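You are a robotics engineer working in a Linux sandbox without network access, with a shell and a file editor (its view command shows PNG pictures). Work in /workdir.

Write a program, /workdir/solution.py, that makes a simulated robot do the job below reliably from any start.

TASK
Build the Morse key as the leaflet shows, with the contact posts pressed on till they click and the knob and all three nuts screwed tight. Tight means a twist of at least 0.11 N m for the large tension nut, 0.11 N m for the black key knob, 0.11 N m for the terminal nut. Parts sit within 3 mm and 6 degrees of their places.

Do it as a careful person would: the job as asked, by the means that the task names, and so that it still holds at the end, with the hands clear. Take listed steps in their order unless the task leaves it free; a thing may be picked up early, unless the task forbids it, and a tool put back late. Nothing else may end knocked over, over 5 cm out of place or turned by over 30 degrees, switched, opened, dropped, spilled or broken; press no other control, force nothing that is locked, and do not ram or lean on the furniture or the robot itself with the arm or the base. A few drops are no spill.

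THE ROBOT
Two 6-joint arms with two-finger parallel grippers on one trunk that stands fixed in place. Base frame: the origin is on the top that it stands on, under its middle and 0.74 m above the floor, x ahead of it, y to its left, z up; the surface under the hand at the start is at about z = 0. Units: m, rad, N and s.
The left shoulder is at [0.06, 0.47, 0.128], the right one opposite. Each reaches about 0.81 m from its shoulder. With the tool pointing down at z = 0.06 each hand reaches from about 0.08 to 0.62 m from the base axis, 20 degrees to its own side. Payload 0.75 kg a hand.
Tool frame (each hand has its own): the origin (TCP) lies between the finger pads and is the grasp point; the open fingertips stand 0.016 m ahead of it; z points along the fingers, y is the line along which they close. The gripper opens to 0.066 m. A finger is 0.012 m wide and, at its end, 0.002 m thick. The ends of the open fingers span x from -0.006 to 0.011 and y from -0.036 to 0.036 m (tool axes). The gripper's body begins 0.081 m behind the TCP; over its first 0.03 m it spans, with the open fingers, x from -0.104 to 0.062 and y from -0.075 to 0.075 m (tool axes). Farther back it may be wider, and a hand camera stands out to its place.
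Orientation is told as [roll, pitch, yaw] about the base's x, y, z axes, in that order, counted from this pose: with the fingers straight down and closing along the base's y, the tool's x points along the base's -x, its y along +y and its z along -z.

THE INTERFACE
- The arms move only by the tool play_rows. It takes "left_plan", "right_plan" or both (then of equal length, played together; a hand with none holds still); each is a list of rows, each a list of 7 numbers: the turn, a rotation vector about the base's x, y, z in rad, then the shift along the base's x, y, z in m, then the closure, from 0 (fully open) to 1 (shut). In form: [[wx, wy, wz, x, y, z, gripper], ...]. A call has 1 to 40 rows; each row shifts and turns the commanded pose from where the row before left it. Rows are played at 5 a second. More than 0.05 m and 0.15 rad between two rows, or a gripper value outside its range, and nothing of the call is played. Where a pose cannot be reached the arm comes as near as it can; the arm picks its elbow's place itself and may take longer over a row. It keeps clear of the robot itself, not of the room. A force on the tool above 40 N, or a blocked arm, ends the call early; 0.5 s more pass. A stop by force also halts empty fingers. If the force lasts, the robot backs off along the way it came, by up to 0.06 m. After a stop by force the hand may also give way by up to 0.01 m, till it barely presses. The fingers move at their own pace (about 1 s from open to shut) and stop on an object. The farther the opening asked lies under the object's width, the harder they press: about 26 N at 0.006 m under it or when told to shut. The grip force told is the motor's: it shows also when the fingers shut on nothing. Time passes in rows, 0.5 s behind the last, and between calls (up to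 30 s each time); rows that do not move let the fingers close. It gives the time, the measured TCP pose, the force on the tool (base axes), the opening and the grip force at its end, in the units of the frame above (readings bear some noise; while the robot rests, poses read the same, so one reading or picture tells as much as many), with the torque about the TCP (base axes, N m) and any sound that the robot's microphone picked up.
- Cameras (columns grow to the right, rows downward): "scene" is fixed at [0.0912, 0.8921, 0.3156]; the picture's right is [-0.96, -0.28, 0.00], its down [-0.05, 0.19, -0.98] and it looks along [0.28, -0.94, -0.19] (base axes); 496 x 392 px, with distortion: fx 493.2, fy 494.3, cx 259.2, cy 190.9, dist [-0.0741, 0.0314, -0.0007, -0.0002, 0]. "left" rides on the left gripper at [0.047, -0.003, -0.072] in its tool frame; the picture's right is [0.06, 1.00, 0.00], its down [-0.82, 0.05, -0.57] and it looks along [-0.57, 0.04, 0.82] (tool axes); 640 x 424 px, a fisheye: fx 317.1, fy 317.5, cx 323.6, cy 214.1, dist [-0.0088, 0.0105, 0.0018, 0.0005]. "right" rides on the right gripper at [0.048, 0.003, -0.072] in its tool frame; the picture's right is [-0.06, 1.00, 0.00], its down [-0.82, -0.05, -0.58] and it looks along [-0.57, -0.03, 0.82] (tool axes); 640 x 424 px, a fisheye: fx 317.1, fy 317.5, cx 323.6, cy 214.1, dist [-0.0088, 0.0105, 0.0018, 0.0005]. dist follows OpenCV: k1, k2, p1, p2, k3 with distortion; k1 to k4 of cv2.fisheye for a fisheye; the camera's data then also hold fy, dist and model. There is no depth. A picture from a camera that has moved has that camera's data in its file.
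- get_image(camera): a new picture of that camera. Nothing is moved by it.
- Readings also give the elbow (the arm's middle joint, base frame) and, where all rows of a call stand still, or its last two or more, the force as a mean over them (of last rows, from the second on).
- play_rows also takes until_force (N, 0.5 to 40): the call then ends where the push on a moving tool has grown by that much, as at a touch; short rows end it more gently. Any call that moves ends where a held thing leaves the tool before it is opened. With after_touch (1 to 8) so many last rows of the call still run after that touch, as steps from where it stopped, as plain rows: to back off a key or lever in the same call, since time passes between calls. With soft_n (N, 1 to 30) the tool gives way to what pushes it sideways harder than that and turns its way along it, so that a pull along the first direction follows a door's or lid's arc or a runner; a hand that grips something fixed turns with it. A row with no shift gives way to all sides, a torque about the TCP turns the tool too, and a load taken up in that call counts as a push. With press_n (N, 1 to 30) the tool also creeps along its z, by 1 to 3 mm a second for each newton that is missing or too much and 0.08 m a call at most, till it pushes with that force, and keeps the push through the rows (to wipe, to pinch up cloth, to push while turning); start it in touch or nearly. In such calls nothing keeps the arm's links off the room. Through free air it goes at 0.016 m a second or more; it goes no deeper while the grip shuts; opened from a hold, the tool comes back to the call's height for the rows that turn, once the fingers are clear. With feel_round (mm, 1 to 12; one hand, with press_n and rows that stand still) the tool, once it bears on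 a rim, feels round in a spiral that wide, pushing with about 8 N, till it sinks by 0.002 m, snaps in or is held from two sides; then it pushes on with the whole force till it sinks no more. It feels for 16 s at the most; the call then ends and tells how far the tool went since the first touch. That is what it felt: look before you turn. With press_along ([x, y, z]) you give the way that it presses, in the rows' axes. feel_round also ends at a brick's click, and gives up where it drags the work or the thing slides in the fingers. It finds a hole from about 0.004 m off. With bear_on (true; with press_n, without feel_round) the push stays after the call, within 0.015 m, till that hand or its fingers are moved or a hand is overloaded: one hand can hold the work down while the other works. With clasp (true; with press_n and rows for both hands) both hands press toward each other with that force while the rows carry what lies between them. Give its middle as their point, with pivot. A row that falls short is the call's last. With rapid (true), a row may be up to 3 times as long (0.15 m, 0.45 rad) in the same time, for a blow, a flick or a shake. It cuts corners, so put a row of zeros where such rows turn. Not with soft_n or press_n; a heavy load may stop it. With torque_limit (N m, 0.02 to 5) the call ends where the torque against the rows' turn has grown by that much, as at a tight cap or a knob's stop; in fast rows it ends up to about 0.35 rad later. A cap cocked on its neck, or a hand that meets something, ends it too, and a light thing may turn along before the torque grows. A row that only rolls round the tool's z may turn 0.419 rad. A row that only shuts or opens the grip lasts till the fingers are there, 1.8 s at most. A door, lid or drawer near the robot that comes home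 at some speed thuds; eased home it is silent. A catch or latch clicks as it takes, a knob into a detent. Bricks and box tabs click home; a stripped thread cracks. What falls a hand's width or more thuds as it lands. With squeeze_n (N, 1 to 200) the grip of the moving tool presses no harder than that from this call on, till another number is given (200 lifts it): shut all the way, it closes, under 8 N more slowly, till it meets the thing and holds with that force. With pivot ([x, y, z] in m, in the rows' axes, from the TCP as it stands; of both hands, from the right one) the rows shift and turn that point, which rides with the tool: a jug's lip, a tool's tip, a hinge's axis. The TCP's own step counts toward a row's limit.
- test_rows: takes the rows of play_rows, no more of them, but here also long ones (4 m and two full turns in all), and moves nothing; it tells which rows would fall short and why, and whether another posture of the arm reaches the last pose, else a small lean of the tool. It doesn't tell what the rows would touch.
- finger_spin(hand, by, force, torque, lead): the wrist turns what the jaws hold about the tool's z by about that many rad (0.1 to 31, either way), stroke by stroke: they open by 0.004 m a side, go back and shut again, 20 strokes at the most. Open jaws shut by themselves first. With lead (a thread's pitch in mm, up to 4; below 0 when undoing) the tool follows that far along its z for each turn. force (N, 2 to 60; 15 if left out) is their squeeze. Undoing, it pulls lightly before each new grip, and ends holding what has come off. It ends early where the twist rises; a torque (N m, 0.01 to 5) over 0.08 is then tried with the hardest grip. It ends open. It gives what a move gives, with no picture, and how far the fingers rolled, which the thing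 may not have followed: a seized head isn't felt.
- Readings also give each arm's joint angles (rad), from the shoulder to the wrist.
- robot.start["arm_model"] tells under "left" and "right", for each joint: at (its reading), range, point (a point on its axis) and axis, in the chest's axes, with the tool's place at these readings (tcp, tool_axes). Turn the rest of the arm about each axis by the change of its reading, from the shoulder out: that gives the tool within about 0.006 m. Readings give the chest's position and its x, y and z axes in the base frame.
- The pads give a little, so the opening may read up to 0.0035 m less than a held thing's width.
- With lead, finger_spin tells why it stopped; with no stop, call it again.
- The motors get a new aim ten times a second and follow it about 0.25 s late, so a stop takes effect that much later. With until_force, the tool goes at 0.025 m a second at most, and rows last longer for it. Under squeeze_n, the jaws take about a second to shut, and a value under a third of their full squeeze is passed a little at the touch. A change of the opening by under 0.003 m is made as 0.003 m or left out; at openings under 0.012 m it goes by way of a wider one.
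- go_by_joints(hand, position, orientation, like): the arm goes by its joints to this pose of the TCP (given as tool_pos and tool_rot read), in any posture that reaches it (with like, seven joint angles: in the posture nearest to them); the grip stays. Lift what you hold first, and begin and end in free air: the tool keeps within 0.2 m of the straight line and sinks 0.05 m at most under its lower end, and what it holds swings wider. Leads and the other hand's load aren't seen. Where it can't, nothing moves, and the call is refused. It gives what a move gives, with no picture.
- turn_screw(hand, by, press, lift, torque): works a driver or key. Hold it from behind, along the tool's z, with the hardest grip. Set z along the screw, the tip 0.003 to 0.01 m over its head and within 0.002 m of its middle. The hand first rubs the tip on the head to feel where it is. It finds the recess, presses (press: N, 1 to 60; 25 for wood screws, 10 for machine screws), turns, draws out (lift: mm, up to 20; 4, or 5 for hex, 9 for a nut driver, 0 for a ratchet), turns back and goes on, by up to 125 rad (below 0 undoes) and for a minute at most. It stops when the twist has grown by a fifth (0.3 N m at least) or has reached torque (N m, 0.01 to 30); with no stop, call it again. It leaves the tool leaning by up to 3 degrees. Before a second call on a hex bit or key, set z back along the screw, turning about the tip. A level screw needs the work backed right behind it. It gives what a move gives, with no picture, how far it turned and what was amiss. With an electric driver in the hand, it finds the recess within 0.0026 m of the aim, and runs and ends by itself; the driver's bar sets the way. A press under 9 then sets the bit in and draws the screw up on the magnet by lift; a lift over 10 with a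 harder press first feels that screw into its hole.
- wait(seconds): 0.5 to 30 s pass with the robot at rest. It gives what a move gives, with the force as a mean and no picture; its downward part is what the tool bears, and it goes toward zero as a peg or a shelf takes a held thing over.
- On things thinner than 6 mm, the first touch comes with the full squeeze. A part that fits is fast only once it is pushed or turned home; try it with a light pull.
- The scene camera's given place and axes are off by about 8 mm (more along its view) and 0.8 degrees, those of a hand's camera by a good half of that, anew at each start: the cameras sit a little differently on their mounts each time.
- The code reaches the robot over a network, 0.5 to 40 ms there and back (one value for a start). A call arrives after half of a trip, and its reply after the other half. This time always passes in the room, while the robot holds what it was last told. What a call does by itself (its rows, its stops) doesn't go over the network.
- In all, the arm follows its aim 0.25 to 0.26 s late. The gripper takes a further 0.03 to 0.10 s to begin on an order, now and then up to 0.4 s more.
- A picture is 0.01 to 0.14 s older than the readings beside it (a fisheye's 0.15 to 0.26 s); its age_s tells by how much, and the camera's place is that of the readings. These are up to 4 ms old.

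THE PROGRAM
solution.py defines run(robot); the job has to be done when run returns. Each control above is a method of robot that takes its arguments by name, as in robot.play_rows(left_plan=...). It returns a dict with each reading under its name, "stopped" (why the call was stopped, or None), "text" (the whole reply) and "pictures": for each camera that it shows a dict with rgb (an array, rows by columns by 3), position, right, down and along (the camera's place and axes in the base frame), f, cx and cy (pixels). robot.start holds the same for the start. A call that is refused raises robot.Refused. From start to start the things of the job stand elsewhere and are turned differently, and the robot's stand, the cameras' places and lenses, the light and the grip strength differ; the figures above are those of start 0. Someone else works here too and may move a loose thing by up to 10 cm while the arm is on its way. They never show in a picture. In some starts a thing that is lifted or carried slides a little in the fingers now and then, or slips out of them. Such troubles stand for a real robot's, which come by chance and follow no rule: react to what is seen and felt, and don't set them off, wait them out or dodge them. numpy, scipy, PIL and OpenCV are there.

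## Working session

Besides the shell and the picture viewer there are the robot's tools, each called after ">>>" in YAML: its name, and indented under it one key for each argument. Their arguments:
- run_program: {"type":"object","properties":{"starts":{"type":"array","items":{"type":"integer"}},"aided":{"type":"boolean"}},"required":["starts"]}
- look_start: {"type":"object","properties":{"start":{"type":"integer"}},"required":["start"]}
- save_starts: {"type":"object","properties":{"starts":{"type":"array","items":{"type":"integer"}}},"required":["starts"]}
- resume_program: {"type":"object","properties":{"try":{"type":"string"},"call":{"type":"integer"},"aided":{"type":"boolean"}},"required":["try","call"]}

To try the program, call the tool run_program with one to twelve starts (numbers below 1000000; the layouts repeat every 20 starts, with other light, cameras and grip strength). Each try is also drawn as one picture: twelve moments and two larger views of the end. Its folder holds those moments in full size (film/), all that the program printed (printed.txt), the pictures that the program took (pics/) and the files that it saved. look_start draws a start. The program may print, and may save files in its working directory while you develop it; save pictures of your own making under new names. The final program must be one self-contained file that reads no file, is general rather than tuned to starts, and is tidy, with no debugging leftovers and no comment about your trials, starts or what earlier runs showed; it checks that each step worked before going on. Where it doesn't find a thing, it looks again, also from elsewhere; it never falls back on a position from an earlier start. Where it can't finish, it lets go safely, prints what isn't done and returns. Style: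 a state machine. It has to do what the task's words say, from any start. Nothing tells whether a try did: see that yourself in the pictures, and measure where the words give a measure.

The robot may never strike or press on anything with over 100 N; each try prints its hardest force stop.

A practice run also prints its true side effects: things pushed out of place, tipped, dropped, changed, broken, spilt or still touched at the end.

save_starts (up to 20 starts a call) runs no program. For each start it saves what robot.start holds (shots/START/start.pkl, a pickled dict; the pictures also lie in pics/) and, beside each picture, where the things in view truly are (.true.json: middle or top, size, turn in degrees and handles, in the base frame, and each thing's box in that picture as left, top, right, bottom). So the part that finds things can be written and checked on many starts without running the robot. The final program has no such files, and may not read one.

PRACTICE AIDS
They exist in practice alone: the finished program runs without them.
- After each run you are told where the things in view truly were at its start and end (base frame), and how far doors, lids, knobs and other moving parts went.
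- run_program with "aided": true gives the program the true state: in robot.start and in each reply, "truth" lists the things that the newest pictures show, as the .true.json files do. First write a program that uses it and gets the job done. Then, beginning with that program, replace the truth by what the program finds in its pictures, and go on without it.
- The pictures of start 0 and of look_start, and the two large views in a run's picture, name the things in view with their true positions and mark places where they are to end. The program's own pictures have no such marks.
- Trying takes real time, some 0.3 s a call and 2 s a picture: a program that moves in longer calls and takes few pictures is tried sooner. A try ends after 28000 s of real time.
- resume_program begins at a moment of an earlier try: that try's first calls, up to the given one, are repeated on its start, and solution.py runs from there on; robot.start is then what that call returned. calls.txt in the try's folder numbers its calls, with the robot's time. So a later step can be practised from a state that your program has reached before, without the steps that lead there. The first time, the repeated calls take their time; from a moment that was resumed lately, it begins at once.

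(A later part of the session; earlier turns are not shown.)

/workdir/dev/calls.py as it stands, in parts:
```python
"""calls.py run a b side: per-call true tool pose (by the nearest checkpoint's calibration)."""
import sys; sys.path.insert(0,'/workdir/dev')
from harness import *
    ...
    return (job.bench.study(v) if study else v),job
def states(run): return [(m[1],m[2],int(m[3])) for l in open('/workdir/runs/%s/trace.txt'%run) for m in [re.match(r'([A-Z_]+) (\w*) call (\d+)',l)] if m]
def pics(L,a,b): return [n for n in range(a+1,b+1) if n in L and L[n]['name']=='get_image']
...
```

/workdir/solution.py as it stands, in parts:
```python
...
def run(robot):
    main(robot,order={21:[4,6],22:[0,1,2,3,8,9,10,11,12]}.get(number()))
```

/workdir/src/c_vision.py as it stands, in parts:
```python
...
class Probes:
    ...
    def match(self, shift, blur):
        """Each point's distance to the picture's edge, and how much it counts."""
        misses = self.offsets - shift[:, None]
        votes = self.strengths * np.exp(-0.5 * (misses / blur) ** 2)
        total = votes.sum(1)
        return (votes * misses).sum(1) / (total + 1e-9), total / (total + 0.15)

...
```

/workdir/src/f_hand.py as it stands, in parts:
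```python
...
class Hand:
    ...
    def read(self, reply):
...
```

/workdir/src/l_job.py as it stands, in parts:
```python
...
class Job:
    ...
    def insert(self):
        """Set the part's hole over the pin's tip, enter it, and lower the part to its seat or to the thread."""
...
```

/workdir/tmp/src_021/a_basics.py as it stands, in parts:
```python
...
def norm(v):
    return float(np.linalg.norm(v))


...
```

>>> run_program:
  starts: [21,22,23,24,25,26,27,28,29,30,31,32]
  aided: true

```text
start 21: the program ran to its end; ended at 1652 s after 1304 calls; force stops 0; side effects: none; picture: runs/023_start21/film.png
truly, at the start (base frame, m): brass bearing cradle middle [0.438, 0.136, 0.027], turned 74.0 degrees; coil spring middle [0.297, -0.236, 0.02], turned 11.0 degrees; brass key lever middle [0.388, -0.361, 0.022], turned -32.0 degrees; white bush middle [0.165, -0.109, 0.007], turned 104.0 degrees; brown finger plate middle [0.38, -0.31, 0.02], turned -90.0 degrees; green collar middle [0.398, 0.213, 0.015], turned -169.0 degrees; red collar middle [0.199, -0.28, 0.015], turned -31.0 degrees; contact post middle [0.433, -0.002, 0.017], turned -95.0 degrees; contact post middle [0.472, 0.018, 0.007], turned -135.0 degrees; large tension nut middle [0.292, -0.185, 0.017], turned 28.0 degrees; black key knob middle [0.29, -0.31, 0.024], turned -90.0 degrees; terminal nut middle [0.193, -0.031, 0.017], turned -147.0 degrees; terminal nut middle [0.217, 0.188, 0.017], turned 117.0 degrees; morse key base middle [0.32, -0.07, 0.043], turned -90.0 degrees; beige job board middle [0.32, -0.07, 0.012], turned -90.0 degrees; morse key leaflet middle [0.589, -0.074, 0.133], turned -90.0 degrees
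truly, at the end (base frame, m): brass bearing cradle middle [0.32, -0.089, 0.045], turned -92.0 degrees; coil spring middle [0.291, -0.088, 0.038], turned 7.0 degrees; brass key lever middle [0.298, -0.089, 0.06], turned -92.0 degrees; white bush middle [0.292, -0.088, 0.062], turned -167.0 degrees; brown finger plate middle [0.236, -0.087, 0.06], turned -144.0 degrees; green collar middle [0.366, -0.052, 0.035], turned 137.0 degrees; red collar middle [0.364, -0.128, 0.035], turned -38.0 degrees; contact post middle [0.356, -0.09, 0.038], turned 81.0 degrees; contact post middle [0.264, -0.087, 0.038], turned -158.0 degrees; large tension nut middle [0.292, -0.088, 0.072], turned -17.0 degrees; black key knob middle [0.236, -0.087, 0.077], turned -98.0 degrees; terminal nut middle [0.363, -0.128, 0.046], turned 169.0 degrees; terminal nut middle [0.365, -0.052, 0.046], turned 129.0 degrees; morse key base middle [0.306, -0.088, 0.043], turned -92.0 degrees; beige job board middle [0.32, -0.07, 0.012], turned -90.0 degrees
The Morse key is built.
end done 13 END sim 1652 real 3671 cpu 93 mem 210

start 22: the program ran to its end; ended at 1844 s after 1591 calls; force stops 0; side effects: none; picture: runs/023_start22/film.png
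truly, at the start (base frame, m): brass bearing cradle middle [0.45, 0.123, 0.027], turned -101.0 degrees; coil spring middle [0.286, -0.168, 0.02], turned -158.0 degrees; brass key lever middle [0.432, -0.36, 0.022], turned 156.0 degrees; white bush middle [0.336, 0.2, 0.014], turned -172.0 degrees; brown finger plate middle [0.38, -0.31, 0.02], turned -90.0 degrees; green collar middle [0.158, 0.031, 0.005], turned 67.0 degrees; red collar middle [0.22, -0.162, 0.015], turned 47.0 degrees; contact post middle [0.433, -0.032, 0.017], turned -68.0 degrees; contact post middle [0.418, -0.257, 0.017], turned 10.0 degrees; large tension nut middle [0.282, 0.071, 0.017], turned -166.0 degrees; black key knob middle [0.31, -0.317, 0.024], turned -54.0 degrees; terminal nut middle [0.201, 0.096, 0.017], turned 60.0 degrees; terminal nut middle [0.237, 0.165, 0.017], turned -36.0 degrees; morse key base middle [0.32, -0.07, 0.043], turned -90.0 degrees; beige job board middle [0.32, -0.07, 0.012], turned -90.0 degrees; morse key leaflet middle [0.593, -0.039, 0.133], turned -88.0 degrees
truly, at the end (base frame, m): brass bearing cradle middle [0.324, -0.089, 0.045], turned -94.0 degrees; coil spring middle [0.296, -0.087, 0.038], turned -177.0 degrees; brass key lever middle [0.302, -0.087, 0.06], turned -95.0 degrees; white bush middle [0.296, -0.088, 0.062], turned -33.0 degrees; brown finger plate middle [0.24, -0.082, 0.06], turned -76.0 degrees; green collar middle [0.37, -0.053, 0.035], turned 65.0 degrees; red collar middle [0.366, -0.129, 0.035], turned 32.0 degrees; contact post middle [0.268, -0.086, 0.038], turned 90.0 degrees; contact post middle [0.36, -0.091, 0.038], turned -3.0 degrees; large tension nut middle [0.296, -0.087, 0.072], turned 101.0 degrees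; black key knob middle [0.24, -0.082, 0.077], turned -73.0 degrees; terminal nut middle [0.365, -0.129, 0.046], turned -13.0 degrees; terminal nut middle [0.37, -0.054, 0.046], turned -15.0 degrees; duster middle [0.302, 0.401, 0.018], its own corners [[0.232, 0.376, 0.001], [0.18, 0.428, 0.007], [0.45, 0.407, 0.001], [0.328, 0.286, 0.001]], 28% lying open; morse key base middle [0.31, -0.088, 0.043], turned -93.0 degrees; beige job board middle [0.32, -0.07, 0.012], turned -90.0 degrees
The Morse key is built.
end done 13 END sim 1844 real 4211 cpu 57 mem 209

start 23: the program ran to its end; ended at 1424 s after 1095 calls; force stops 1, the hardest at 40 N; side effects: none; picture: runs/023_start23/film.png
truly, at the start (base frame, m): brass bearing cradle middle [0.494, -0.047, 0.027], turned 51.0 degrees; coil spring middle [0.344, -0.171, 0.02], turned 153.0 degrees; brass key lever middle [0.362, -0.245, 0.03], turned -90.0 degrees; white bush middle [0.465, 0.181, 0.014], turned -20.0 degrees; brown finger plate middle [0.43, -0.31, 0.02], turned -90.0 degrees; green collar middle [0.47, 0.241, 0.007], turned 1.0 degrees; red collar middle [0.269, -0.235, 0.015], turned -69.0 degrees; contact post middle [0.486, -0.099, 0.017], turned 67.0 degrees; contact post middle [0.489, -0.189, 0.017], turned -121.0 degrees; large tension nut middle [0.38, -0.175, 0.017], turned -90.0 degrees; black key knob middle [0.34, -0.31, 0.024], turned -90.0 degrees; terminal nut middle [0.301, 0.073, 0.017], turned -54.0 degrees; terminal nut middle [0.236, -0.015, 0.017], turned 100.0 degrees; morse key base middle [0.37, -0.07, 0.043], turned -90.0 degrees; beige job board middle [0.37, -0.07, 0.012], turned -90.0 degrees; morse key leaflet middle [0.638, -0.04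, 0.133], turned -91.0 degrees
truly, at the end (base frame, m): brass bearing cradle middle [0.377, -0.086, 0.045], turned -94.0 degrees; coil spring middle [0.349, -0.083, 0.038], turned 129.0 degrees; brass key lever middle [0.355, -0.084, 0.06], turned -95.0 degrees; white bush middle [0.349, -0.085, 0.062], turned -170.0 degrees; brown finger plate middle [0.293, -0.079, 0.06], turned -63.0 degrees; green collar middle [0.423, -0.051, 0.035], turned 110.0 degrees; red collar middle [0.418, -0.126, 0.035], turned -53.0 degrees; contact post middle [0.321, -0.082, 0.038], turned -109.0 degrees; contact post middle [0.413, -0.088, 0.038], turned -49.0 degrees; large tension nut middle [0.349, -0.084, 0.072], turned -150.0 degrees; black key knob middle [0.293, -0.079, 0.076], turned -96.0 degrees; terminal nut middle [0.418, -0.127, 0.046], turned -106.0 degrees; terminal nut middle [0.423, -0.051, 0.046], turned 59.0 degrees; duster middle [0.352, 0.401, 0.018], its own corners [[0.282, 0.376, 0.001], [0.23, 0.428, 0.007], [0.5, 0.406, 0.001], [0.378, 0.286, 0.001]], 28% lying open; morse key base middle [0.363, -0.085, 0.043], turned -94.0 degrees; beige job board middle [0.37, -0.07, 0.012], turned -90.0 degrees
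The Morse key is built.
end done 13 END sim 1424 real 3066 cpu 61 mem 210

start 24: the program ran to its end; ended at 1692 s after 1260 calls; force stops 0; side effects: none; picture: runs/023_start24/film.png
truly, at the start (base frame, m): brass bearing cradle middle [0.455, 0.136, 0.027], turned -73.0 degrees; coil spring middle [0.297, 0.201, 0.02], turned -179.0 degrees; brass key lever middle [0.468, -0.303, 0.025], turned 163.0 degrees; white bush middle [0.334, 0.175, 0.014], turned -54.0 degrees; brown finger plate middle [0.43, -0.31, 0.02], turned -90.0 degrees; green collar middle [0.373, 0.203, 0.015], turned -178.0 degrees; red collar middle [0.302, -0.275, 0.015], turned 127.0 degrees; contact post middle [0.483, -0.032, 0.017], turned 148.0 degrees; contact post middle [0.485, -0.201, 0.017], turned 66.0 degrees; large tension nut middle [0.24, 0.049, 0.017], turned -166.0 degrees; black key knob middle [0.363, -0.211, 0.024], turned -165.0 degrees; terminal nut middle [0.249, -0.099, 0.017], turned 55.0 degrees; terminal nut middle [0.198, -0.032, 0.007], turned 124.0 degrees; morse key base middle [0.37, -0.07, 0.043], turned -90.0 degrees; beige job board middle [0.37, -0.07, 0.012], turned -90.0 degrees; duster middle [0.352, 0.401, 0.018], its own corners [[0.282, 0.376, 0.001], [0.23, 0.428, 0.007], [0.5, 0.407, 0.001], [0.378, 0.286, 0.001]], 28% lying open
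truly, at the end (base frame, m): brass bearing cradle middle [0.378, -0.085, 0.045], turned 89.0 degrees; coil spring middle [0.35, -0.085, 0.038], turned 16.0 degrees; brass key lever middle [0.356, -0.084, 0.06], turned -92.0 degrees; white bush middle [0.349, -0.085, 0.062], turned 107.0 degrees; brown finger plate middle [0.294, -0.082, 0.06], turned -78.0 degrees; green collar middle [0.422, -0.048, 0.035], turned 27.0 degrees; contact post middle [0.414, -0.086, 0.038], turned -156.0 degrees; contact post middle [0.322, -0.084, 0.038], turned 100.0 degrees; large tension nut middle [0.35, -0.084, 0.072], turned 119.0 degrees; black key knob middle [0.294, -0.082, 0.076], turned 147.0 degrees; terminal nut middle [0.421, -0.124, 0.046], turned 8.0 degrees; terminal nut middle [0.422, -0.048, 0.046], turned 22.0 degrees; duster middle [0.352, 0.401, 0.018], its own corners [[0.282, 0.376, 0.001], [0.23, 0.428, 0.007], [0.5, 0.407, 0.001], [0.378, 0.286, 0.001]], 28% lying open; morse key base middle [0.364, -0.085, 0.043], turned -91.0 degrees; beige job board middle [0.37, -0.07, 0.012], turned -90.0 degrees
The Morse key is built.
end done 13 END sim 1692 real 3535 cpu 89 mem 209

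start 25: the program ran to its end; ended at 1443 s after 1109 calls; force stops 0; side effects: none; picture: runs/023_start25/film.png
truly, at the start (base frame, m): brass bearing cradle middle [0.379, 0.148, 0.027], turned 61.0 degrees; coil spring middle [0.303, 0.133, 0.02], turned -58.0 degrees; brass key lever middle [0.312, -0.245, 0.03], turned -90.0 degrees; white bush middle [0.277, 0.2, 0.014], turned -74.0 degrees; brown finger plate middle [0.38, -0.31, 0.02], turned -90.0 degrees; green collar middle [0.281, 0.066, 0.015], turned -95.0 degrees; red collar middle [0.157, -0.149, 0.005], turned 160.0 degrees; contact post middle [0.469, -0.192, 0.01], turned 12.0 degrees; contact post middle [0.491, -0.129, 0.007], turned -22.0 degrees; large tension nut middle [0.184, -0.059, 0.017], turned 28.0 degrees; black key knob middle [0.445, -0.315, 0.024], turned 16.0 degrees; terminal nut middle [0.233, 0.075, 0.017], turned 87.0 degrees; terminal nut middle [0.216, -0.1, 0.017], turned -61.0 degrees; morse key base middle [0.32, -0.07, 0.043], turned -90.0 degrees; beige job board middle [0.32, -0.07, 0.012], turned -90.0 degrees; morse key leaflet middle [0.599, -0.072, 0.133], turned -90.0 degrees
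truly, at the end (base frame, m): brass bearing cradle middle [0.329, -0.091, 0.045], turned -94.0 degrees; coil spring middle [0.301, -0.091, 0.038], turned -81.0 degrees; brass key lever middle [0.307, -0.09, 0.06], turned -93.0 degrees; white bush middle [0.301, -0.091, 0.062], turned 144.0 degrees; brown finger plate middle [0.246, -0.086, 0.06], turned -75.0 degrees; green collar middle [0.375, -0.056, 0.035], turned -105.0 degrees; red collar middle [0.37, -0.133, 0.035], turned 101.0 degrees; contact post middle [0.273, -0.088, 0.038], turned 157.0 degrees; contact post middle [0.365, -0.094, 0.038], turned 123.0 degrees; large tension nut middle [0.301, -0.09, 0.072], turned -10.0 degrees; black key knob middle [0.245, -0.086, 0.076], turned 21.0 degrees; terminal nut middle [0.37, -0.132, 0.046], turned 28.0 degrees; terminal nut middle [0.375, -0.056, 0.046], turned -78.0 degrees; duster middle [0.302, 0.401, 0.018], its own corners [[0.232, 0.376, 0.001], [0.18, 0.428, 0.007], [0.45, 0.406, 0.001], [0.328, 0.286, 0.001]], 28% lying open; morse key base middle [0.315, -0.091, 0.043], turned -94.0 degrees; beige job board middle [0.319, -0.07, 0.012], turned -90.0 degrees
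The Morse key is built.
end done 13 END sim 1443 real 3120 cpu 62 mem 211

start 26: the program ran to its end; ended at 507 s after 229 calls; force stops 0; side effects: none; picture: runs/023_start26/film.png
truly, at the start (base frame, m): brass bearing cradle middle [0.439, 0.149, 0.027], turned -132.0 degrees; coil spring middle [0.309, -0.221, 0.02], turned 128.0 degrees; brass key lever middle [0.424, -0.312, 0.022], turned -3.0 degrees; white bush middle [0.189, 0.127, 0.014], turned 92.0 degrees; brown finger plate middle [0.38, -0.31, 0.02], turned -90.0 degrees; green collar middle [0.225, 0.18, 0.015], turned -34.0 degrees; red collar middle [0.257, -0.369, 0.015], turned 140.0 degrees; contact post middle [0.47, -0.002, 0.007], turned -10.0 degrees; contact post middle [0.438, -0.049, 0.017], turned -146.0 degrees; large tension nut middle [0.295, -0.164, 0.017], turned -176.0 degrees; black key knob middle [0.297, -0.292, 0.024], turned -75.0 degrees; terminal nut middle [0.198, -0.039, 0.017], turned 2.0 degrees; terminal nut middle [0.16, 0.084, 0.008], turned 90.0 degrees; morse key base middle [0.32, -0.07, 0.043], turned -90.0 degrees; beige job board middle [0.32, -0.07, 0.012], turned -90.0 degrees; morse key leaflet middle [0.585, -0.07, 0.133], turned -90.0 degrees
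truly, at the end (base frame, m): brass bearing cradle middle [0.44, 0.15, 0.027], turned -132.0 degrees; coil spring middle [0.31, -0.22, 0.02], turned 128.0 degrees; brass key lever middle [0.425, -0.311, 0.022], turned -3.0 degrees; white bush middle [0.19, 0.128, 0.014], turned 92.0 degrees; brown finger plate middle [0.381, -0.309, 0.02], turned -90.0 degrees; green collar middle [0.226, 0.181, 0.015], turned -34.0 degrees; red collar middle [0.259, -0.368, 0.015], turned 140.0 degrees; contact post middle [0.47, -0.002, 0.007], turned -10.0 degrees; contact post middle [0.439, -0.048, 0.017], turned -146.0 degrees; large tension nut middle [0.296, -0.163, 0.017], turned -176.0 degrees; black key knob middle [0.298, -0.291, 0.024], turned -75.0 degrees; terminal nut middle [0.199, -0.038, 0.017], turned 2.0 degrees; terminal nut middle [0.16, 0.084, 0.008], turned 90.0 degrees; duster middle [0.302, 0.401, 0.018], its own corners [[0.232, 0.376, 0.001], [0.18, 0.428, 0.007], [0.45, 0.406, 0.001], [0.328, 0.286, 0.001]], 28% lying open; morse key base middle [0.321, -0.069, 0.043], turned -90.0 degrees; beige job board middle [0.321, -0.069, 0.012], turned -90.0 degrees
Not done: contact post, contact post, coil spring, brass bearing cradle, red collar, green collar, terminal nut, terminal nut, brass key lever, brown finger plate, white bush, large tension nut, black key knob (the contact post could not be brought to its place).
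end done 0 END sim 507 real 1082 cpu 82 mem 209

start 27: the program ran to its end; ended at 1867 s after 1505 calls; force stops 0; side effects: none; picture: runs/023_start27/film.png
truly, at the start (base frame, m): brass bearing cradle middle [0.476, 0.083, 0.027], turned 95.0 degrees; coil spring middle [0.252, -0.008, 0.02], turned 149.0 degrees; brass key lever middle [0.362, -0.145, 0.03], turned -90.0 degrees; white bush middle [0.295, 0.31, 0.014], turned 143.0 degrees; brown finger plate middle [0.43, -0.21, 0.02], turned -90.0 degrees; green collar middle [0.251, 0.277, 0.015], turned 86.0 degrees; red collar middle [0.251, -0.177, 0.015], turned 123.0 degrees; contact post middle [0.425, 0.203, 0.017], turned -40.0 degrees; contact post middle [0.504, -0.075, 0.017], turned -152.0 degrees; large tension nut middle [0.433, -0.265, 0.017], turned -128.0 degrees; black key knob middle [0.368, -0.207, 0.024], turned 177.0 degrees; terminal nut middle [0.353, 0.25, 0.017], turned -165.0 degrees; terminal nut middle [0.374, 0.285, 0.017], turned -4.0 degrees; morse key base middle [0.37, 0.03, 0.043], turned -90.0 degrees; beige job board middle [0.37, 0.03, 0.012], turned -90.0 degrees; morse key leaflet middle [0.643, 0.026, 0.133], turned -88.0 degrees
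truly, at the end (base frame, m): brass bearing cradle middle [0.381, 0.062, 0.045], turned 104.0 degrees; coil spring middle [0.353, 0.054, 0.038], turned -169.0 degrees; brass key lever middle [0.36, 0.057, 0.06], turned -78.0 degrees; white bush middle [0.354, 0.054, 0.062], turned 112.0 degrees; brown finger plate middle [0.299, 0.044, 0.06], turned -68.0 degrees; green collar middle [0.414, 0.109, 0.035], turned 96.0 degrees; red collar middle [0.432, 0.036, 0.035], turned 131.0 degrees; contact post middle [0.327, 0.048, 0.038], turned 12.0 degrees; contact post middle [0.416, 0.07, 0.038], turned -115.0 degrees; large tension nut middle [0.354, 0.055, 0.072], turned -156.0 degrees; black key knob middle [0.299, 0.044, 0.076], turned 161.0 degrees; terminal nut middle [0.414, 0.109, 0.046], turned 147.0 degrees; terminal nut middle [0.433, 0.035, 0.046], turned -89.0 degrees; duster middle [0.352, 0.501, 0.018], its own corners [[0.282, 0.476, 0.001], [0.23, 0.528, 0.007], [0.5, 0.507, 0.001], [0.378, 0.386, 0.001]], 28% lying open; morse key base middle [0.367, 0.058, 0.043], turned -76.0 degrees; beige job board middle [0.37, 0.031, 0.012], turned -90.0 degrees
The Morse key is built.
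end done 13 END sim 1867 real 4045 cpu 90 mem 209

start 28: the program ran to its end; ended at 1512 s after 1140 calls; force stops 0; side effects: none; picture: runs/023_start28/film.png
truly, at the start (base frame, m): brass bearing cradle middle [0.421, 0.159, 0.027], turned -20.0 degrees; coil spring middle [0.195, 0.275, 0.02], turned 150.0 degrees; brass key lever middle [0.312, -0.145, 0.03], turned -90.0 degrees; white bush middle [0.272, 0.258, 0.014], turned -26.0 degrees; brown finger plate middle [0.38, -0.21, 0.02], turned -90.0 degrees; green collar middle [0.392, 0.34, 0.005], turned 176.0 degrees; red collar middle [0.226, -0.212, 0.015], turned -76.0 degrees; contact post middle [0.478, 0.106, 0.007], turned 3.0 degrees; contact post middle [0.415, -0.142, 0.017], turned -42.0 degrees; large tension nut middle [0.165, 0.084, 0.01], turned -81.0 degrees; black key knob middle [0.286, -0.241, 0.024], turned 75.0 degrees; terminal nut middle [0.323, 0.142, 0.017], turned -30.0 degrees; terminal nut middle [0.276, -0.097, 0.017], turned 144.0 degrees; morse key base middle [0.32, 0.03, 0.043], turned -90.0 degrees; beige job board middle [0.32, 0.03, 0.012], turned -90.0 degrees; morse key leaflet middle [0.587, -0.006, 0.133], turned -90.0 degrees
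truly, at the end (base frame, m): brass bearing cradle middle [0.321, 0.029, 0.045], turned 83.0 degrees; coil spring middle [0.294, 0.032, 0.038], turned 178.0 degrees; brass key lever middle [0.299, 0.031, 0.06], turned -97.0 degrees; white bush middle [0.293, 0.033, 0.062], turned -44.0 degrees; brown finger plate middle [0.238, 0.038, 0.06], turned -86.0 degrees; green collar middle [0.369, 0.062, 0.035], turned -152.0 degrees; red collar middle [0.361, -0.013, 0.035], turned -77.0 degrees; contact post middle [0.357, 0.025, 0.038], turned 108.0 degrees; large tension nut middle [0.293, 0.033, 0.072], turned -160.0 degrees; black key knob middle [0.238, 0.038, 0.076], turned 23.0 degrees; terminal nut middle [0.36, -0.013, 0.046], turned -81.0 degrees; terminal nut middle [0.369, 0.062, 0.046], turned 99.0 degrees; duster middle [0.302, 0.501, 0.018], its own corners [[0.232, 0.476, 0.001], [0.18, 0.528, 0.007], [0.45, 0.506, 0.001], [0.328, 0.386, 0.001]], 28% lying open; morse key base middle [0.307, 0.031, 0.043], turned -96.0 degrees; beige job board middle [0.319, 0.03, 0.012], turned -90.0 degrees
The Morse key is built.
end done 13 END sim 1512 real 3292 cpu 66 mem 209

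start 29: the program ran to its end; ended at 1610 s after 1330 calls; force stops 0; side effects: none; picture: runs/023_start29/film.png
truly, at the start (base frame, m): brass bearing cradle middle [0.433, 0.095, 0.027], turned 83.0 degrees; coil spring middle [0.352, 0.012, 0.02], turned 6.0 degrees; brass key lever middle [0.366, -0.249, 0.022], turned 110.0 degrees; white bush middle [0.445, 0.197, 0.004], turned -160.0 degrees; brown finger plate middle [0.43, -0.36, 0.02], turned -90.0 degrees; green collar middle [0.238, 0.104, 0.015], turned -153.0 degrees; red collar middle [0.247, -0.269, 0.015], turned -64.0 degrees; contact post middle [0.5, -0.194, 0.017], turned 162.0 degrees; contact post middle [0.497, -0.012, 0.017], turned -86.0 degrees; large tension nut middle [0.244, -0.126, 0.017], turned 74.0 degrees; black key knob middle [0.448, -0.411, 0.024], turned 115.0 degrees; terminal nut middle [0.491, 0.128, 0.017], turned -140.0 degrees; terminal nut middle [0.237, -0.017, 0.017], turned 73.0 degrees; morse key base middle [0.37, -0.12, 0.043], turned -90.0 degrees; beige job board middle [0.37, -0.12, 0.012], turned -90.0 degrees; morse key leaflet middle [0.642, -0.106, 0.133], turned -92.0 degrees
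truly, at the end (base frame, m): brass bearing cradle middle [0.374, -0.135, 0.045], turned -91.0 degrees; coil spring middle [0.345, -0.135, 0.038], turned 22.0 degrees; brass key lever middle [0.352, -0.134, 0.06], turned -92.0 degrees; white bush middle [0.345, -0.135, 0.062], turned -164.0 degrees; brown finger plate middle [0.29, -0.132, 0.06], turned -62.0 degrees; green collar middle [0.418, -0.097, 0.035], turned 164.0 degrees; red collar middle [0.417, -0.173, 0.035], turned -75.0 degrees; contact post middle [0.409, -0.135, 0.038], turned -18.0 degrees; contact post middle [0.317, -0.134, 0.038], turned -140.0 degrees; large tension nut middle [0.345, -0.134, 0.072], turned 30.0 degrees; black key knob middle [0.29, -0.131, 0.076], turned 121.0 degrees; terminal nut middle [0.417, -0.173, 0.046], turned 161.0 degrees; terminal nut middle [0.418, -0.097, 0.046], turned 16.0 degrees; duster middle [0.352, 0.351, 0.018], its own corners [[0.282, 0.326, 0.001], [0.23, 0.378, 0.007], [0.5, 0.356, 0.001], [0.378, 0.236, 0.001]], 28% lying open; morse key base middle [0.359, -0.134, 0.043], turned -91.0 degrees; beige job board middle [0.37, -0.12, 0.012], turned -90.0 degrees
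The Morse key is built.
end done 13 END sim 1610 real 3530 cpu 82 mem 209

start 30: the program ran to its end; ended at 1809 s after 1460 calls; force stops 0; side effects: none; picture: runs/023_start30/film.png
truly, at the start (base frame, m): brass bearing cradle middle [0.396, 0.216, 0.027], turned -90.0 degrees; coil spring middle [0.252, 0.148, 0.02], turned -53.0 degrees; brass key lever middle [0.469, -0.28, 0.02], turned 55.0 degrees; white bush middle [0.257, 0.084, 0.014], turned -96.0 degrees; brown finger plate middle [0.43, -0.21, 0.02], turned -90.0 degrees; green collar middle [0.356, 0.112, 0.015], turned -123.0 degrees; red collar middle [0.218, -0.039, 0.007], turned 90.0 degrees; contact post middle [0.473, -0.089, 0.017], turned 134.0 degrees; contact post middle [0.474, 0.041, 0.017], turned 58.0 degrees; large tension nut middle [0.35, -0.086, 0.017], turned -117.0 degrees; black key knob middle [0.359, -0.212, 0.024], turned 120.0 degrees; terminal nut middle [0.345, 0.186, 0.017], turned 108.0 degrees; terminal nut middle [0.305, 0.309, 0.017], turned 71.0 degrees; morse key base middle [0.37, 0.03, 0.043], turned -90.0 degrees; beige job board middle [0.37, 0.03, 0.012], turned -90.0 degrees; duster middle [0.352, 0.501, 0.018], its own corners [[0.282, 0.476, 0.001], [0.23, 0.528, 0.007], [0.5, 0.506, 0.001], [0.378, 0.386, 0.001]], 28% lying open
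truly, at the end (base frame, m): brass bearing cradle middle [0.379, 0.043, 0.045], turned -89.0 degrees; coil spring middle [0.351, 0.041, 0.038], turned -27.0 degrees; brass key lever middle [0.357, 0.042, 0.06], turned -91.0 degrees; white bush middle [0.351, 0.042, 0.062], turned -35.0 degrees; brown finger plate middle [0.296, 0.043, 0.06], turned -80.0 degrees; green collar middle [0.422, 0.081, 0.035], turned -120.0 degrees; red collar middle [0.424, 0.005, 0.035], turned 20.0 degrees; contact post middle [0.415, 0.043, 0.038], turned 154.0 degrees; contact post middle [0.323, 0.042, 0.038], turned 89.0 degrees; large tension nut middle [0.351, 0.042, 0.072], turned 159.0 degrees; black key knob middle [0.295, 0.043, 0.076], turned 90.0 degrees; terminal nut middle [0.424, 0.005, 0.046], turned 106.0 degrees; terminal nut middle [0.423, 0.081, 0.046], turned -4.0 degrees; duster middle [0.352, 0.501, 0.018], its own corners [[0.282, 0.476, 0.001], [0.23, 0.528, 0.007], [0.5, 0.506, 0.001], [0.378, 0.386, 0.001]], 28% lying open; morse key base middle [0.365, 0.042, 0.043], turned -89.0 degrees; beige job board middle [0.37, 0.031, 0.012], turned -90.0 degrees
The Morse key is built.
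end done 13 END sim 1809 real 3697 cpu 67 mem 209

start 31: the program ran to its end; ended at 1665 s after 1267 calls; force stops 0; side effects: none; picture: runs/023_start31/film.png
truly, at the start (base frame, m): brass bearing cradle middle [0.337, 0.07, 0.027], turned -156.0 degrees; coil spring middle [0.204, -0.037, 0.02], turned 127.0 degrees; brass key lever middle [0.415, -0.336, 0.022], turned 171.0 degrees; white bush middle [0.158, 0.048, 0.004], turned 135.0 degrees; brown finger plate middle [0.38, -0.31, 0.02], turned -90.0 degrees; green collar middle [0.169, 0.142, 0.007], turned -78.0 degrees; red collar middle [0.258, -0.289, 0.015], turned -177.0 degrees; contact post middle [0.418, 0.058, 0.017], turned 1.0 degrees; contact post middle [0.478, 0.129, 0.01], turned -4.0 degrees; large tension nut middle [0.23, 0.144, 0.017], turned 177.0 degrees; black key knob middle [0.307, -0.247, 0.024], turned -154.0 degrees; terminal nut middle [0.449, 0.208, 0.017], turned -85.0 degrees; terminal nut middle [0.383, 0.202, 0.017], turned 8.0 degrees; morse key base middle [0.32, -0.07, 0.043], turned -90.0 degrees; beige job board middle [0.32, -0.07, 0.012], turned -90.0 degrees; morse key leaflet middle [0.585, -0.07, 0.133], turned -90.0 degrees
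truly, at the end (base frame, m): brass bearing cradle middle [0.33, -0.09, 0.045], turned -93.0 degrees; coil spring middle [0.302, -0.088, 0.038], turned 93.0 degrees; brass key lever middle [0.309, -0.088, 0.06], turned -94.0 degrees; white bush middle [0.302, -0.089, 0.062], turned 179.0 degrees; brown finger plate middle [0.247, -0.084, 0.06], turned -74.0 degrees; red collar middle [0.372, -0.13, 0.035], turned -172.0 degrees; contact post middle [0.366, -0.092, 0.038], turned 144.0 degrees; contact post middle [0.275, -0.087, 0.038], turned -61.0 degrees; large tension nut middle [0.303, -0.088, 0.072], turned -166.0 degrees; black key knob middle [0.247, -0.084, 0.077], turned -167.0 degrees; terminal nut middle [0.376, -0.054, 0.046], turned -169.0 degrees; terminal nut middle [0.372, -0.13, 0.046], turned -67.0 degrees; duster middle [0.302, 0.401, 0.018], its own corners [[0.232, 0.376, 0.001], [0.18, 0.428, 0.007], [0.45, 0.407, 0.001], [0.328, 0.286, 0.001]], 28% lying open; morse key base middle [0.317, -0.089, 0.043], turned -93.0 degrees; beige job board middle [0.32, -0.07, 0.012], turned -90.0 degrees
The Morse key is built.
end done 13 END sim 1665 real 3678 cpu 63 mem 210

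start 32: the program ran to its end; ended at 1648 s after 1253 calls; force stops 0; side effects: none; picture: runs/023_start32/film.png
truly, at the start (base frame, m): brass bearing cradle middle [0.494, 0.026, 0.027], turned -177.0 degrees; coil spring middle [0.335, 0.413, 0.006], turned -6.0 degrees; brass key lever middle [0.362, -0.095, 0.03], turned -90.0 degrees; white bush middle [0.321, 0.286, 0.014], turned 126.0 degrees; brown finger plate middle [0.43, -0.16, 0.02], turned -90.0 degrees; green collar middle [0.422, 0.392, 0.007], turned 139.0 degrees; red collar middle [0.271, -0.064, 0.015], turned -4.0 degrees; contact post middle [0.407, 0.192, 0.017], turned 0.0 degrees; contact post middle [0.446, 0.155, 0.017], turned -43.0 degrees; large tension nut middle [0.502, -0.166, 0.017], turned -90.0 degrees; black key knob middle [0.534, -0.237, 0.014], turned 7.0 degrees; terminal nut middle [0.286, 0.276, 0.017], turned -160.0 degrees; terminal nut middle [0.232, 0.269, 0.017], turned 165.0 degrees; morse key base middle [0.37, 0.08, 0.043], turned -90.0 degrees; beige job board middle [0.37, 0.08, 0.012], turned -90.0 degrees; duster middle [0.352, 0.551, 0.018], its own corners [[0.282, 0.526, 0.001], [0.23, 0.578, 0.007], [0.5, 0.557, 0.001], [0.378, 0.436, 0.001]], 28% lying open
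truly, at the end (base frame, m): brass bearing cradle middle [0.38, 0.091, 0.045], turned -88.0 degrees; coil spring middle [0.352, 0.091, 0.038], turned 105.0 degrees; brass key lever middle [0.358, 0.09, 0.06], turned -89.0 degrees; white bush middle [0.351, 0.09, 0.062], turned 105.0 degrees; brown finger plate middle [0.296, 0.088, 0.06], turned -68.0 degrees; green collar middle [0.422, 0.131, 0.035], turned -2.0 degrees; red collar middle [0.425, 0.056, 0.035], turned 17.0 degrees; contact post middle [0.415, 0.093, 0.038], turned -143.0 degrees; contact post middle [0.324, 0.09, 0.038], turned -118.0 degrees; large tension nut middle [0.352, 0.091, 0.072], turned 89.0 degrees; black key knob middle [0.296, 0.089, 0.077], turned -164.0 degrees; terminal nut middle [0.425, 0.055, 0.046], turned 170.0 degrees; terminal nut middle [0.422, 0.131, 0.046], turned 134.0 degrees; duster middle [0.352, 0.551, 0.018], its own corners [[0.282, 0.526, 0.001], [0.23, 0.578, 0.007], [0.5, 0.557, 0.001], [0.378, 0.436, 0.001]], 28% lying open; morse key base middle [0.366, 0.091, 0.043], turned -88.0 degrees; beige job board middle [0.37, 0.081, 0.012], turned -90.0 degrees
The Morse key is built.
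end done 13 END sim 1648 real 3667 cpu 65 mem 210
```

```bash
cd /workdir; cat > dev/digest.py <<'EOF'
"""digest.py NNN: setbacks, base drift per step, final offsets."""
import sys; sys.path.insert(0,'/workdir/dev')
from calls import *
def digest(run):
    T=open('/workdir/runs/%s/trace.txt'%run).read().split('\n'); st=None; sb=[]; drift=[]; base=np.zeros(3); began=base; name=None; strokes=0
    def close():
        d=base-began
        if norm(d[:2])>3 or abs(d[2])>2: drift.append('%s %.0f/%.0f°'%(name,norm(d[:2]),d[2]))
    for l in T:
        m=re.match(r'([A-Z_]+) (\w*) call (\d+)',l)
        if m:
            if st and st[1]=='CHECK' and m[1] in('INSPECT','PLAN','FINISH'): close(); began=base
            st=m; name=m[2] or name
        m=re.search(r'base \[(.*)\]',l)
        if m: base=np.array(m[1].split(),float)
        if 'SETBACK' in l: sb.append('%s@%s %s'%(st[2],st[3],re.sub(r'.*(post|spring|cradle|collar|nut|lever|plate|bush|knob) ','',l)))
        if '!!' in l and 'snap' not in l: sb.append(l.strip()[:70])
    print(run[4:],'|','; '.join(sb),'| DRIFT',', '.join(drift))
for d in sorted(glob.glob('/workdir/runs/%s_*'%sys.argv[1])): digest(os.path.basename(d))
EOF
python dev/digest.py 023; grep -vE "reg True|settle" runs/023_start26/trace.txt | head -40 | cut -c1-170
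```

```text
start21 | nut@71 did not go onto its pin; post@377 slid in the fingers; post@398 was not seen on its pin; post@475 did not click; green@634 did not go onto its pin; green@643 did not go onto its pin; green@653 did not go onto its pin; green@663 did not go onto its pin; green@676 did not go onto its pin; green@688 did not go onto its pin; nut@746 did not go onto its pin | DRIFT nut 7/-6°, nut 4/-3°, tnut 4/3°, knob 10/4°
start22 | post@85 did not click; post@161 did not click; spring@194 did not go onto its pin; cradle@255 did not go onto its pin; plate@320 did not go onto its pin; bush@369 did not go onto its pin; tnut@425 did not go onto its pin; green@824 did not go onto its pin; nut@1320 did not go onto its pin | DRIFT knob 9/3°, nut 8/-5°, nut 4/-3°
start23 | post@139 did not click; post@163 did not click; nut@522 did not go onto its pin; !!598 stopped in row 7 (right hand): the force on the tool passed its ; nut@591 jammed | DRIFT nut 8/-5°, nut 5/-3°, knob 6/4°
start24 | !!66 stopped in row 5 (right hand): the held thing left the tool; the ; post@65 slipped from the fingers; !!265 stopped in row 6 (left hand): the held thing left the tool; the ; cradle@264 slipped from the fingers; cradle@320 did not go onto its pin; green@396 did not go onto its pin; green@409 did not go onto its pin; green@421 did not go onto its pin; nut@468 did not go onto its pin; knob@1098 did not go onto its pin; knob@1110 did not go onto its pin | DRIFT nut 4/-3°, nut 5/-3°, tnut 6/3°, knob 4/2°
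start25 | nut@653 could not be gripped for tightening | DRIFT nut 12/-8°, tnut 3/2°, knob 8/4°
start26 | post@35 could not be gripped; post@52 could not be gripped; post@66 could not be gripped; post@78 could not be gripped; post@91 could not be gripped; post@104 could not be gripped; post@115 could not be gripped; post@129 could not be gripped; post@142 could not be gripped; post@155 could not be gripped; post@169 could not be gripped; post@182 could not be gripped; post@196 could not be gripped; post@211 could not be gripped; post@227 could not be brought to its place | DRIFT 
start27 | post@62 did not go onto its pin; post@72 did not go onto its pin; post@88 did not go onto its pin; post@102 did not go onto its pin; post@113 did not go onto its pin; post@125 did not go onto its pin; post@153 did not go onto its pin; post@167 did not go onto its pin; post@181 did not go onto its pin; post@195 did not go onto its pin; post@210 did not go onto its pin; post@220 did not go onto its pin; post@246 did not go onto its pin; post@275 was not seen on its pin; post@379 did not go onto its pin; red@493 did not go onto its pin; nut@564 did not go onto its pin; nut@591 could not be gripped for screwing; nut@667 could not be gripped for screwing; nut@832 did not go onto its pin; tnut@1149 did not go onto its pin | DRIFT nut 21/13°, nut 5/5°, tnut 5/-2°, knob 3/-2°
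start28 | post@109 could not be gripped; red@256 did not go onto its pin; nut@520 was not found; lever@706 did not go onto its pin | DRIFT nut 7/-5°, tnut 9/-5°, knob 2/2°
start29 | post@71 did not click; post@113 did not go onto its pin; post@145 did not click; red@254 did not go onto its pin; green@296 did not go onto its pin; green@305 did not go onto its pin; nut@603 did not go onto its pin; nut@615 did not go onto its pin | DRIFT nut 6/-4°, nut 5/-3°, tnut 3/1°, knob 9/4°
start30 | post@97 could not be gripped; post@162 did not click; cradle@221 was not found; nut@436 could not be gripped for screwing; nut@546 could not be gripped for tightening; nut@583 could not be gripped for tightening; nut@619 could not be gripped for tightening; nut@648 could not be gripped for tightening; nut@749 did not go onto its pin; nut@922 could not be gripped for screwing; plate@1045 did not go onto its pin; bush@1086 did not go onto its pin; knob@1284 did not go onto its pin; knob@1296 did not go onto its pin; knob@1305 did not go onto its pin; knob@1317 did not go onto its pin | DRIFT nut 6/5°, tnut 3/-0°, knob 3/-4°
start31 | post@160 did not go onto its pin; red@275 did not go onto its pin; green@319 slid in the fingers; nut@412 did not go onto its pin; nut@428 did not go onto its pin; tnut@920 slid in the fingers; tnut@948 did not go onto its pin | DRIFT nut 3/-2°, nut 11/-7°, tnut 5/3°, knob 4/2°
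start32 | red@232 did not go onto its pin; red@247 did not go onto its pin; nut@502 did not go onto its pin; nut@511 did not go onto its pin; nut@527 did not go onto its pin; nut@537 did not go onto its pin; nut@553 did not go onto its pin; nut@566 did not go onto its pin; tnut@841 was not found; tnut@884 did not go onto its pin; tnut@902 did not go onto its pin | DRIFT red 3/-0°, nut 4/2°, nut 4/3°, knob 5/-3°
LOCATE post call 0 sim 0 real 0 cpu 1
SURVEY post call 4 sim 4 real 9 cpu 1
   stock 1 lever 1.01 [104 -242]; cradle 1.11 [124 220]; plate 1.19 [62 -242]; knob 0.96 [-23 -225]; tnut 1.20 [-25 -95]; post 0.74 [120 21]; nut 0.98 [-122 29]; post 0.7
INSPECT post call 30 sim 38 real 162 cpu 27
   review True post 0.94 nut 0.73 spring 0.69 bush 0.55 [149.3 67.2 7.0] t90 d80 true [150 68 7] t90 y-10
PLAN post call 35 sim 76 real 204 cpu 30
   plan Rlay 48.3(9,-11>-12)@22,-81
PICK post call 35 sim 76 real 205 cpu 31
   confirm 0.97 [149.0 69.5 7.0] t90 d80 by [-0.3 2.3 -0.0] true [150 68 7] t90 y-10
   SETBACK the contact post could not be gripped
INSPECT post call 47 sim 100 real 258 cpu 31
   review True post 0.94 nut 0.70 spring 0.66 bush 0.56 knob 0.47 [149.4 67.3 7.0] t90 d81 true [150 68 7] t90 y-10
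PLAN post call 52 sim 112 real 282 cpu 34
   plan Rlay 48.7(-9,17>17)@-47,84
PICK post call 52 sim 112 real 282 cpu 35
   confirm 0.94 [149.5 67.3 6.9] t90 d80 by [-0.1 -0.1 -0.1] true [150 68 7] t90 y-10
   SETBACK the contact post could not be gripped
INSPECT post call 61 sim 133 real 322 cpu 35
   review True post 0.90 nut 0.69 spring 0.60 bush 0.55 knob 0.47 [149.7 67.6 7.0] t90 d80 true [150 68 7] t90 y-10
PLAN post call 66 sim 147 real 346 cpu 38
   plan Rlay 48.4(9,-11>-12)@22,-81
PICK post call 66 sim 147 real 346 cpu 38
   confirm 0.96 [148.7 69.8 7.0] t90 d80 by [-1.0 2.3 -0.0] true [150 68 7] t90 y-10
   SETBACK the contact post could not be gripped
INSPECT post call 74 sim 166 real 382 cpu 39
   review True post 0.93 spring 0.78 nut 0.75 bush 0.62 knob 0.48 [150.4 67.7 7.0] t90 d81 true [150 68 7] t90 y-10
PLAN post call 78 sim 177 real 403 cpu 42
   plan Rlay 48.7(-9,18>17)@-47,84
PICK post call 78 sim 177 real 403 cpu 42
   confirm 1.05 [149.2 67.1 6.9] t90 d80 by [-1.3 -0.6 -0.1] true [150 68 7] t90 y-10
   SETBACK the contact post could not be gripped
INSPECT post call 87 sim 192 real 436 cpu 42
   review True post 0.85 nut 0.74 spring 0.64 bush 0.62 knob 0.50 [150.2 67.6 7.0] t90 d81 true [150 68 7] t90 y-10
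PLAN post call 91 sim 202 real 455 cpu 46
   plan Rlay 48.9(9,-12>-12)@22,-81
PICK post call 91 sim 202 real 455 cpu 46
   confirm 0.97 [148.8 68.4 7.0] t90 d80 by [-1.5 0.8 -0.0] true [150 68 7] t90 y-10
   SETBACK the contact post could not be gripped
INSPECT post call 100 sim 223 real 494 cpu 46
   review True post 0.88 nut 0.74 spring 0.65 bush 0.57 knob 0.50 [149.5 67.3 7.1] t90 d80 true [150 68 7] t90 y-10
```

```bash
cd /workdir; grep -E "settle|grip " runs/023_start26/trace.txt | head -8 | cut -c1-170; python dev/calls.py 023_start26 36 46; echo; awk '/^INSERT post call 62/,/^INSERT post call 113/' runs/023_start27/trace.txt | cut -c1-170
```

```text
   settle 6 [2.5 -1.7 0.6 1.7 0.1 10.5]
   settle 3 [2.2 -1.8 0.3 2.4 0.8 9.0]
   settle 2 [0.8 -1.1 0.2 0.2 -0.0 8.6]
   settle 4 [1.5 -1.3 0.2 0.7 1.1 8.9]
   settle 3 [2.0 -1.2 0.6 0.4 -0.7 7.3]
   settle 2 [0.7 -0.2 0.5 2.4 -1.0 6.9]
   settle 4 [0.9 -1.6 0.2 0.9 0.7 9.3]
   settle 3 [2.5 -0.9 -0.3 3.2 -0.3 7.7]
36 l 29 cmd [-154.9 443.1 132.9] tip [-42.9 487.8 182.6] F [11.0, -3.5, 4.4] tw -0.06 gap 65.8 q5 -0.24 
37 r 20 cmd [186.9 422.9 -150.1] tip [145.3 68.7 33.5] F [1.9, 3.5, 5.8] tw 0.00 gap 25.3 q5 2.63 
38 pic [150 68 7] t90 y-10 z[-0.002, 0.016] [118 21 17] t91 y-146 z[0.01, 0.024]
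39 r 4 cmd [5.8 -0.1 -25.9] tip [150.2 69.3 13.0] F [-0.1, 0.5, 9.0] tw 0.02 gap 25.5 q5 2.63 
40 r 2 cmd [-0.9 3.5 4.5] tip [150.6 69.7 12.8] F [5.6, 8.5, 13.8] tw 0.12 gap 25.9 q5 2.62 
41 r 2 cmd [-0.1 -0.1 -0.1] tip [150.5 69.7 13.0] F [3.4, 3.9, 12.1] tw 0.11 gap 25.8 q5 2.63 
42 r 2 cmd [0.0 -0.0 -9.9] tip [150.5 69.8 13.0] F [-11.7, -13.9, 13.9] tw 0.16 gap 25.8 q5 2.62 
43 r 2 cmd [-0.2 -0.2 9.9] tip [150.5 69.9 13.2] F [6.1, 6.6, 12.6] tw 0.22 gap 25.8 q5 2.62 
44 r 2 cmd [0.1 -0.0 -9.9] tip [151.1 70.1 13.3] F [-6.4, -8.7, 14.9] tw 0.13 gap 25.8 q5 2.62 
45 r 2 cmd [2.4 0.1 21.6] tip [151.2 70.4 14.2] F [-11.6, -13.8, -1.6] tw -0.07 gap 25.3 q5 2.62 
46 r 1 cmd [0.0 0.0 0.0] tip [151.3 70.4 14.3] F [-11.0, -12.6, -1.0] tw -0.08 gap 25.3 q5 2.62 

INSERT post call 62 sim 129 real 312 cpu 34
   settle 2 [-0.2 -0.4 0.1 0.6 -0.4 -0.8]
   held 0.66 [0.0 -0.2 0.0 0.3 -0.0 -0.5] gap 12.6 [-41.8 -0.3 48.6] t1 d160 true [-42 0 47] t179 y61
   #67 reg True [-0.0 0.0 0.1 -0.0 -0.0 0.1] base [0.3 -0.0 -0.0]
   settle 0 [-0.3 -0.6 0.2 0.3 -0.4 0.1]
    push [-0 -0 -2] [-0.0 -0.0 -0.1] F [-7.1, 12.8, 10.4]
   lower 2 [-0.6 -0.2 0.1 0.9 -0.7 5.1] F [-7.1, 12.8, 10.4] 
   held 0.66 [-0.0 0.4 0.1 0.2 -0.0 -0.5] gap 12.6 [-42.7 0.2 53.3] t0 d-21 true [-43 0 51] t179 y61
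   #72 reg True [0.0 -0.0 -0.0 0.4 -0.1 0.1] base [0.5 -0.2 -0.1]
   SETBACK the contact post did not go onto its pin
INSERT post call 72 sim 138 real 338 cpu 34
   settle 1 [-0.1 0.1 -0.2 -0.2 -0.1 0.9]
   held 0.66 [-0.0 0.2 0.1 0.1 -0.0 -0.2] gap 12.6 [-42.2 -0.2 50.0] t0 d24 true [-43 0 47] t180 y61
   #76 reg True [0.0 0.0 -0.0 0.2 -0.2 -0.0] base [0.8 -0.3 -0.1]
   settle 7 [0.3 0.2 -0.1 -0.1 0.3 0.1]
    push [-0 -0 -2] [0.2 -0.2 0.0] F [3.8, -4.7, 16.8]
   lower 2 [-0.0 -0.2 -0.1 0.5 -0.7 5.2] F [3.8, -4.7, 16.8] 
   held 0.66 [-0.6 0.7 0.1 0.0 -0.1 -0.5] gap 12.6 [-41.9 0.7 55.2] t1 d-44 true [-43 1 53] t179 y64
   #88 reg True [0.0 0.0 -0.0 0.3 0.1 0.0] base [1.2 -0.4 -0.0]
   SETBACK the contact post did not go onto its pin
INSERT post call 88 sim 151 real 372 cpu 34
   settle 1 [-0.1 0.1 -0.1 -0.9 -0.7 -0.7]
   held 0.69 [-0.1 0.1 0.0 0.1 -0.0 -0.2] gap 12.6 [-43.3 -1.0 48.4] t0 d-7 true [-44 -1 46] t180 y64
   #92 reg True [-0.0 0.0 -0.0 0.5 -0.2 0.3] base [1.3 -0.4 -0.0]
   settle 5 [0.2 0.1 0.2 -0.1 -0.2 0.9]
    push [-0 -0 -2] [0.2 -0.2 -0.4] F [4.8, -7.4, 18.7]
   lower 2 [-0.4 -0.2 -0.2 0.7 -1.0 4.9] F [4.8, -7.4, 18.7] 
   held 0.67 [-0.0 0.0 0.0 0.1 -0.0 -1.0] gap 12.6 [-42.7 -0.2 53.0] t0 d-46 true [-44 0 50] t180 y66
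   #102 reg True [0.0 0.0 -0.0 0.2 -0.3 -0.1] base [1.4 -0.7 -0.2]
   SETBACK the contact post did not go onto its pin
INSERT post call 102 sim 163 real 409 cpu 34
   settle 1 [-0.1 -0.1 0.1 0.0 0.0 0.8]
   held 0.66 [0.1 -0.2 0.0 0.1 -0.0 -0.2] gap 12.6 [-39.9 -0.5 49.9] t0 d148 true [-42 0 47] t180 y66
   #106 reg True [0.0 0.0 -0.0 -0.0 0.1 0.1] base [1.5 -0.7 -0.1]
   settle 2 [-0.1 -0.3 0.0 -0.2 0.1 1.2]
    push [-0 -0 -2] [0.1 0.0 -0.0] F [-0.4, 1.1, 12.6]
   lower 2 [-0.5 0.0 0.0 0.5 -0.4 5.6] F [-0.4, 1.1, 12.6] 
   held 0.66 [0.2 0.9 0.0 0.0 0.0 -0.4] gap 12.6 [-40.2 0.1 54.7] t1 d-1 true [-42 0 52] t179 y66
   #113 reg True [0.0 0.0 0.0 0.1 0.0 -0.2] base [2.1 -0.4 -0.0]
   SETBACK the contact post did not go onto its pin
INSERT post call 113 sim 172 real 432 cpu 34
```

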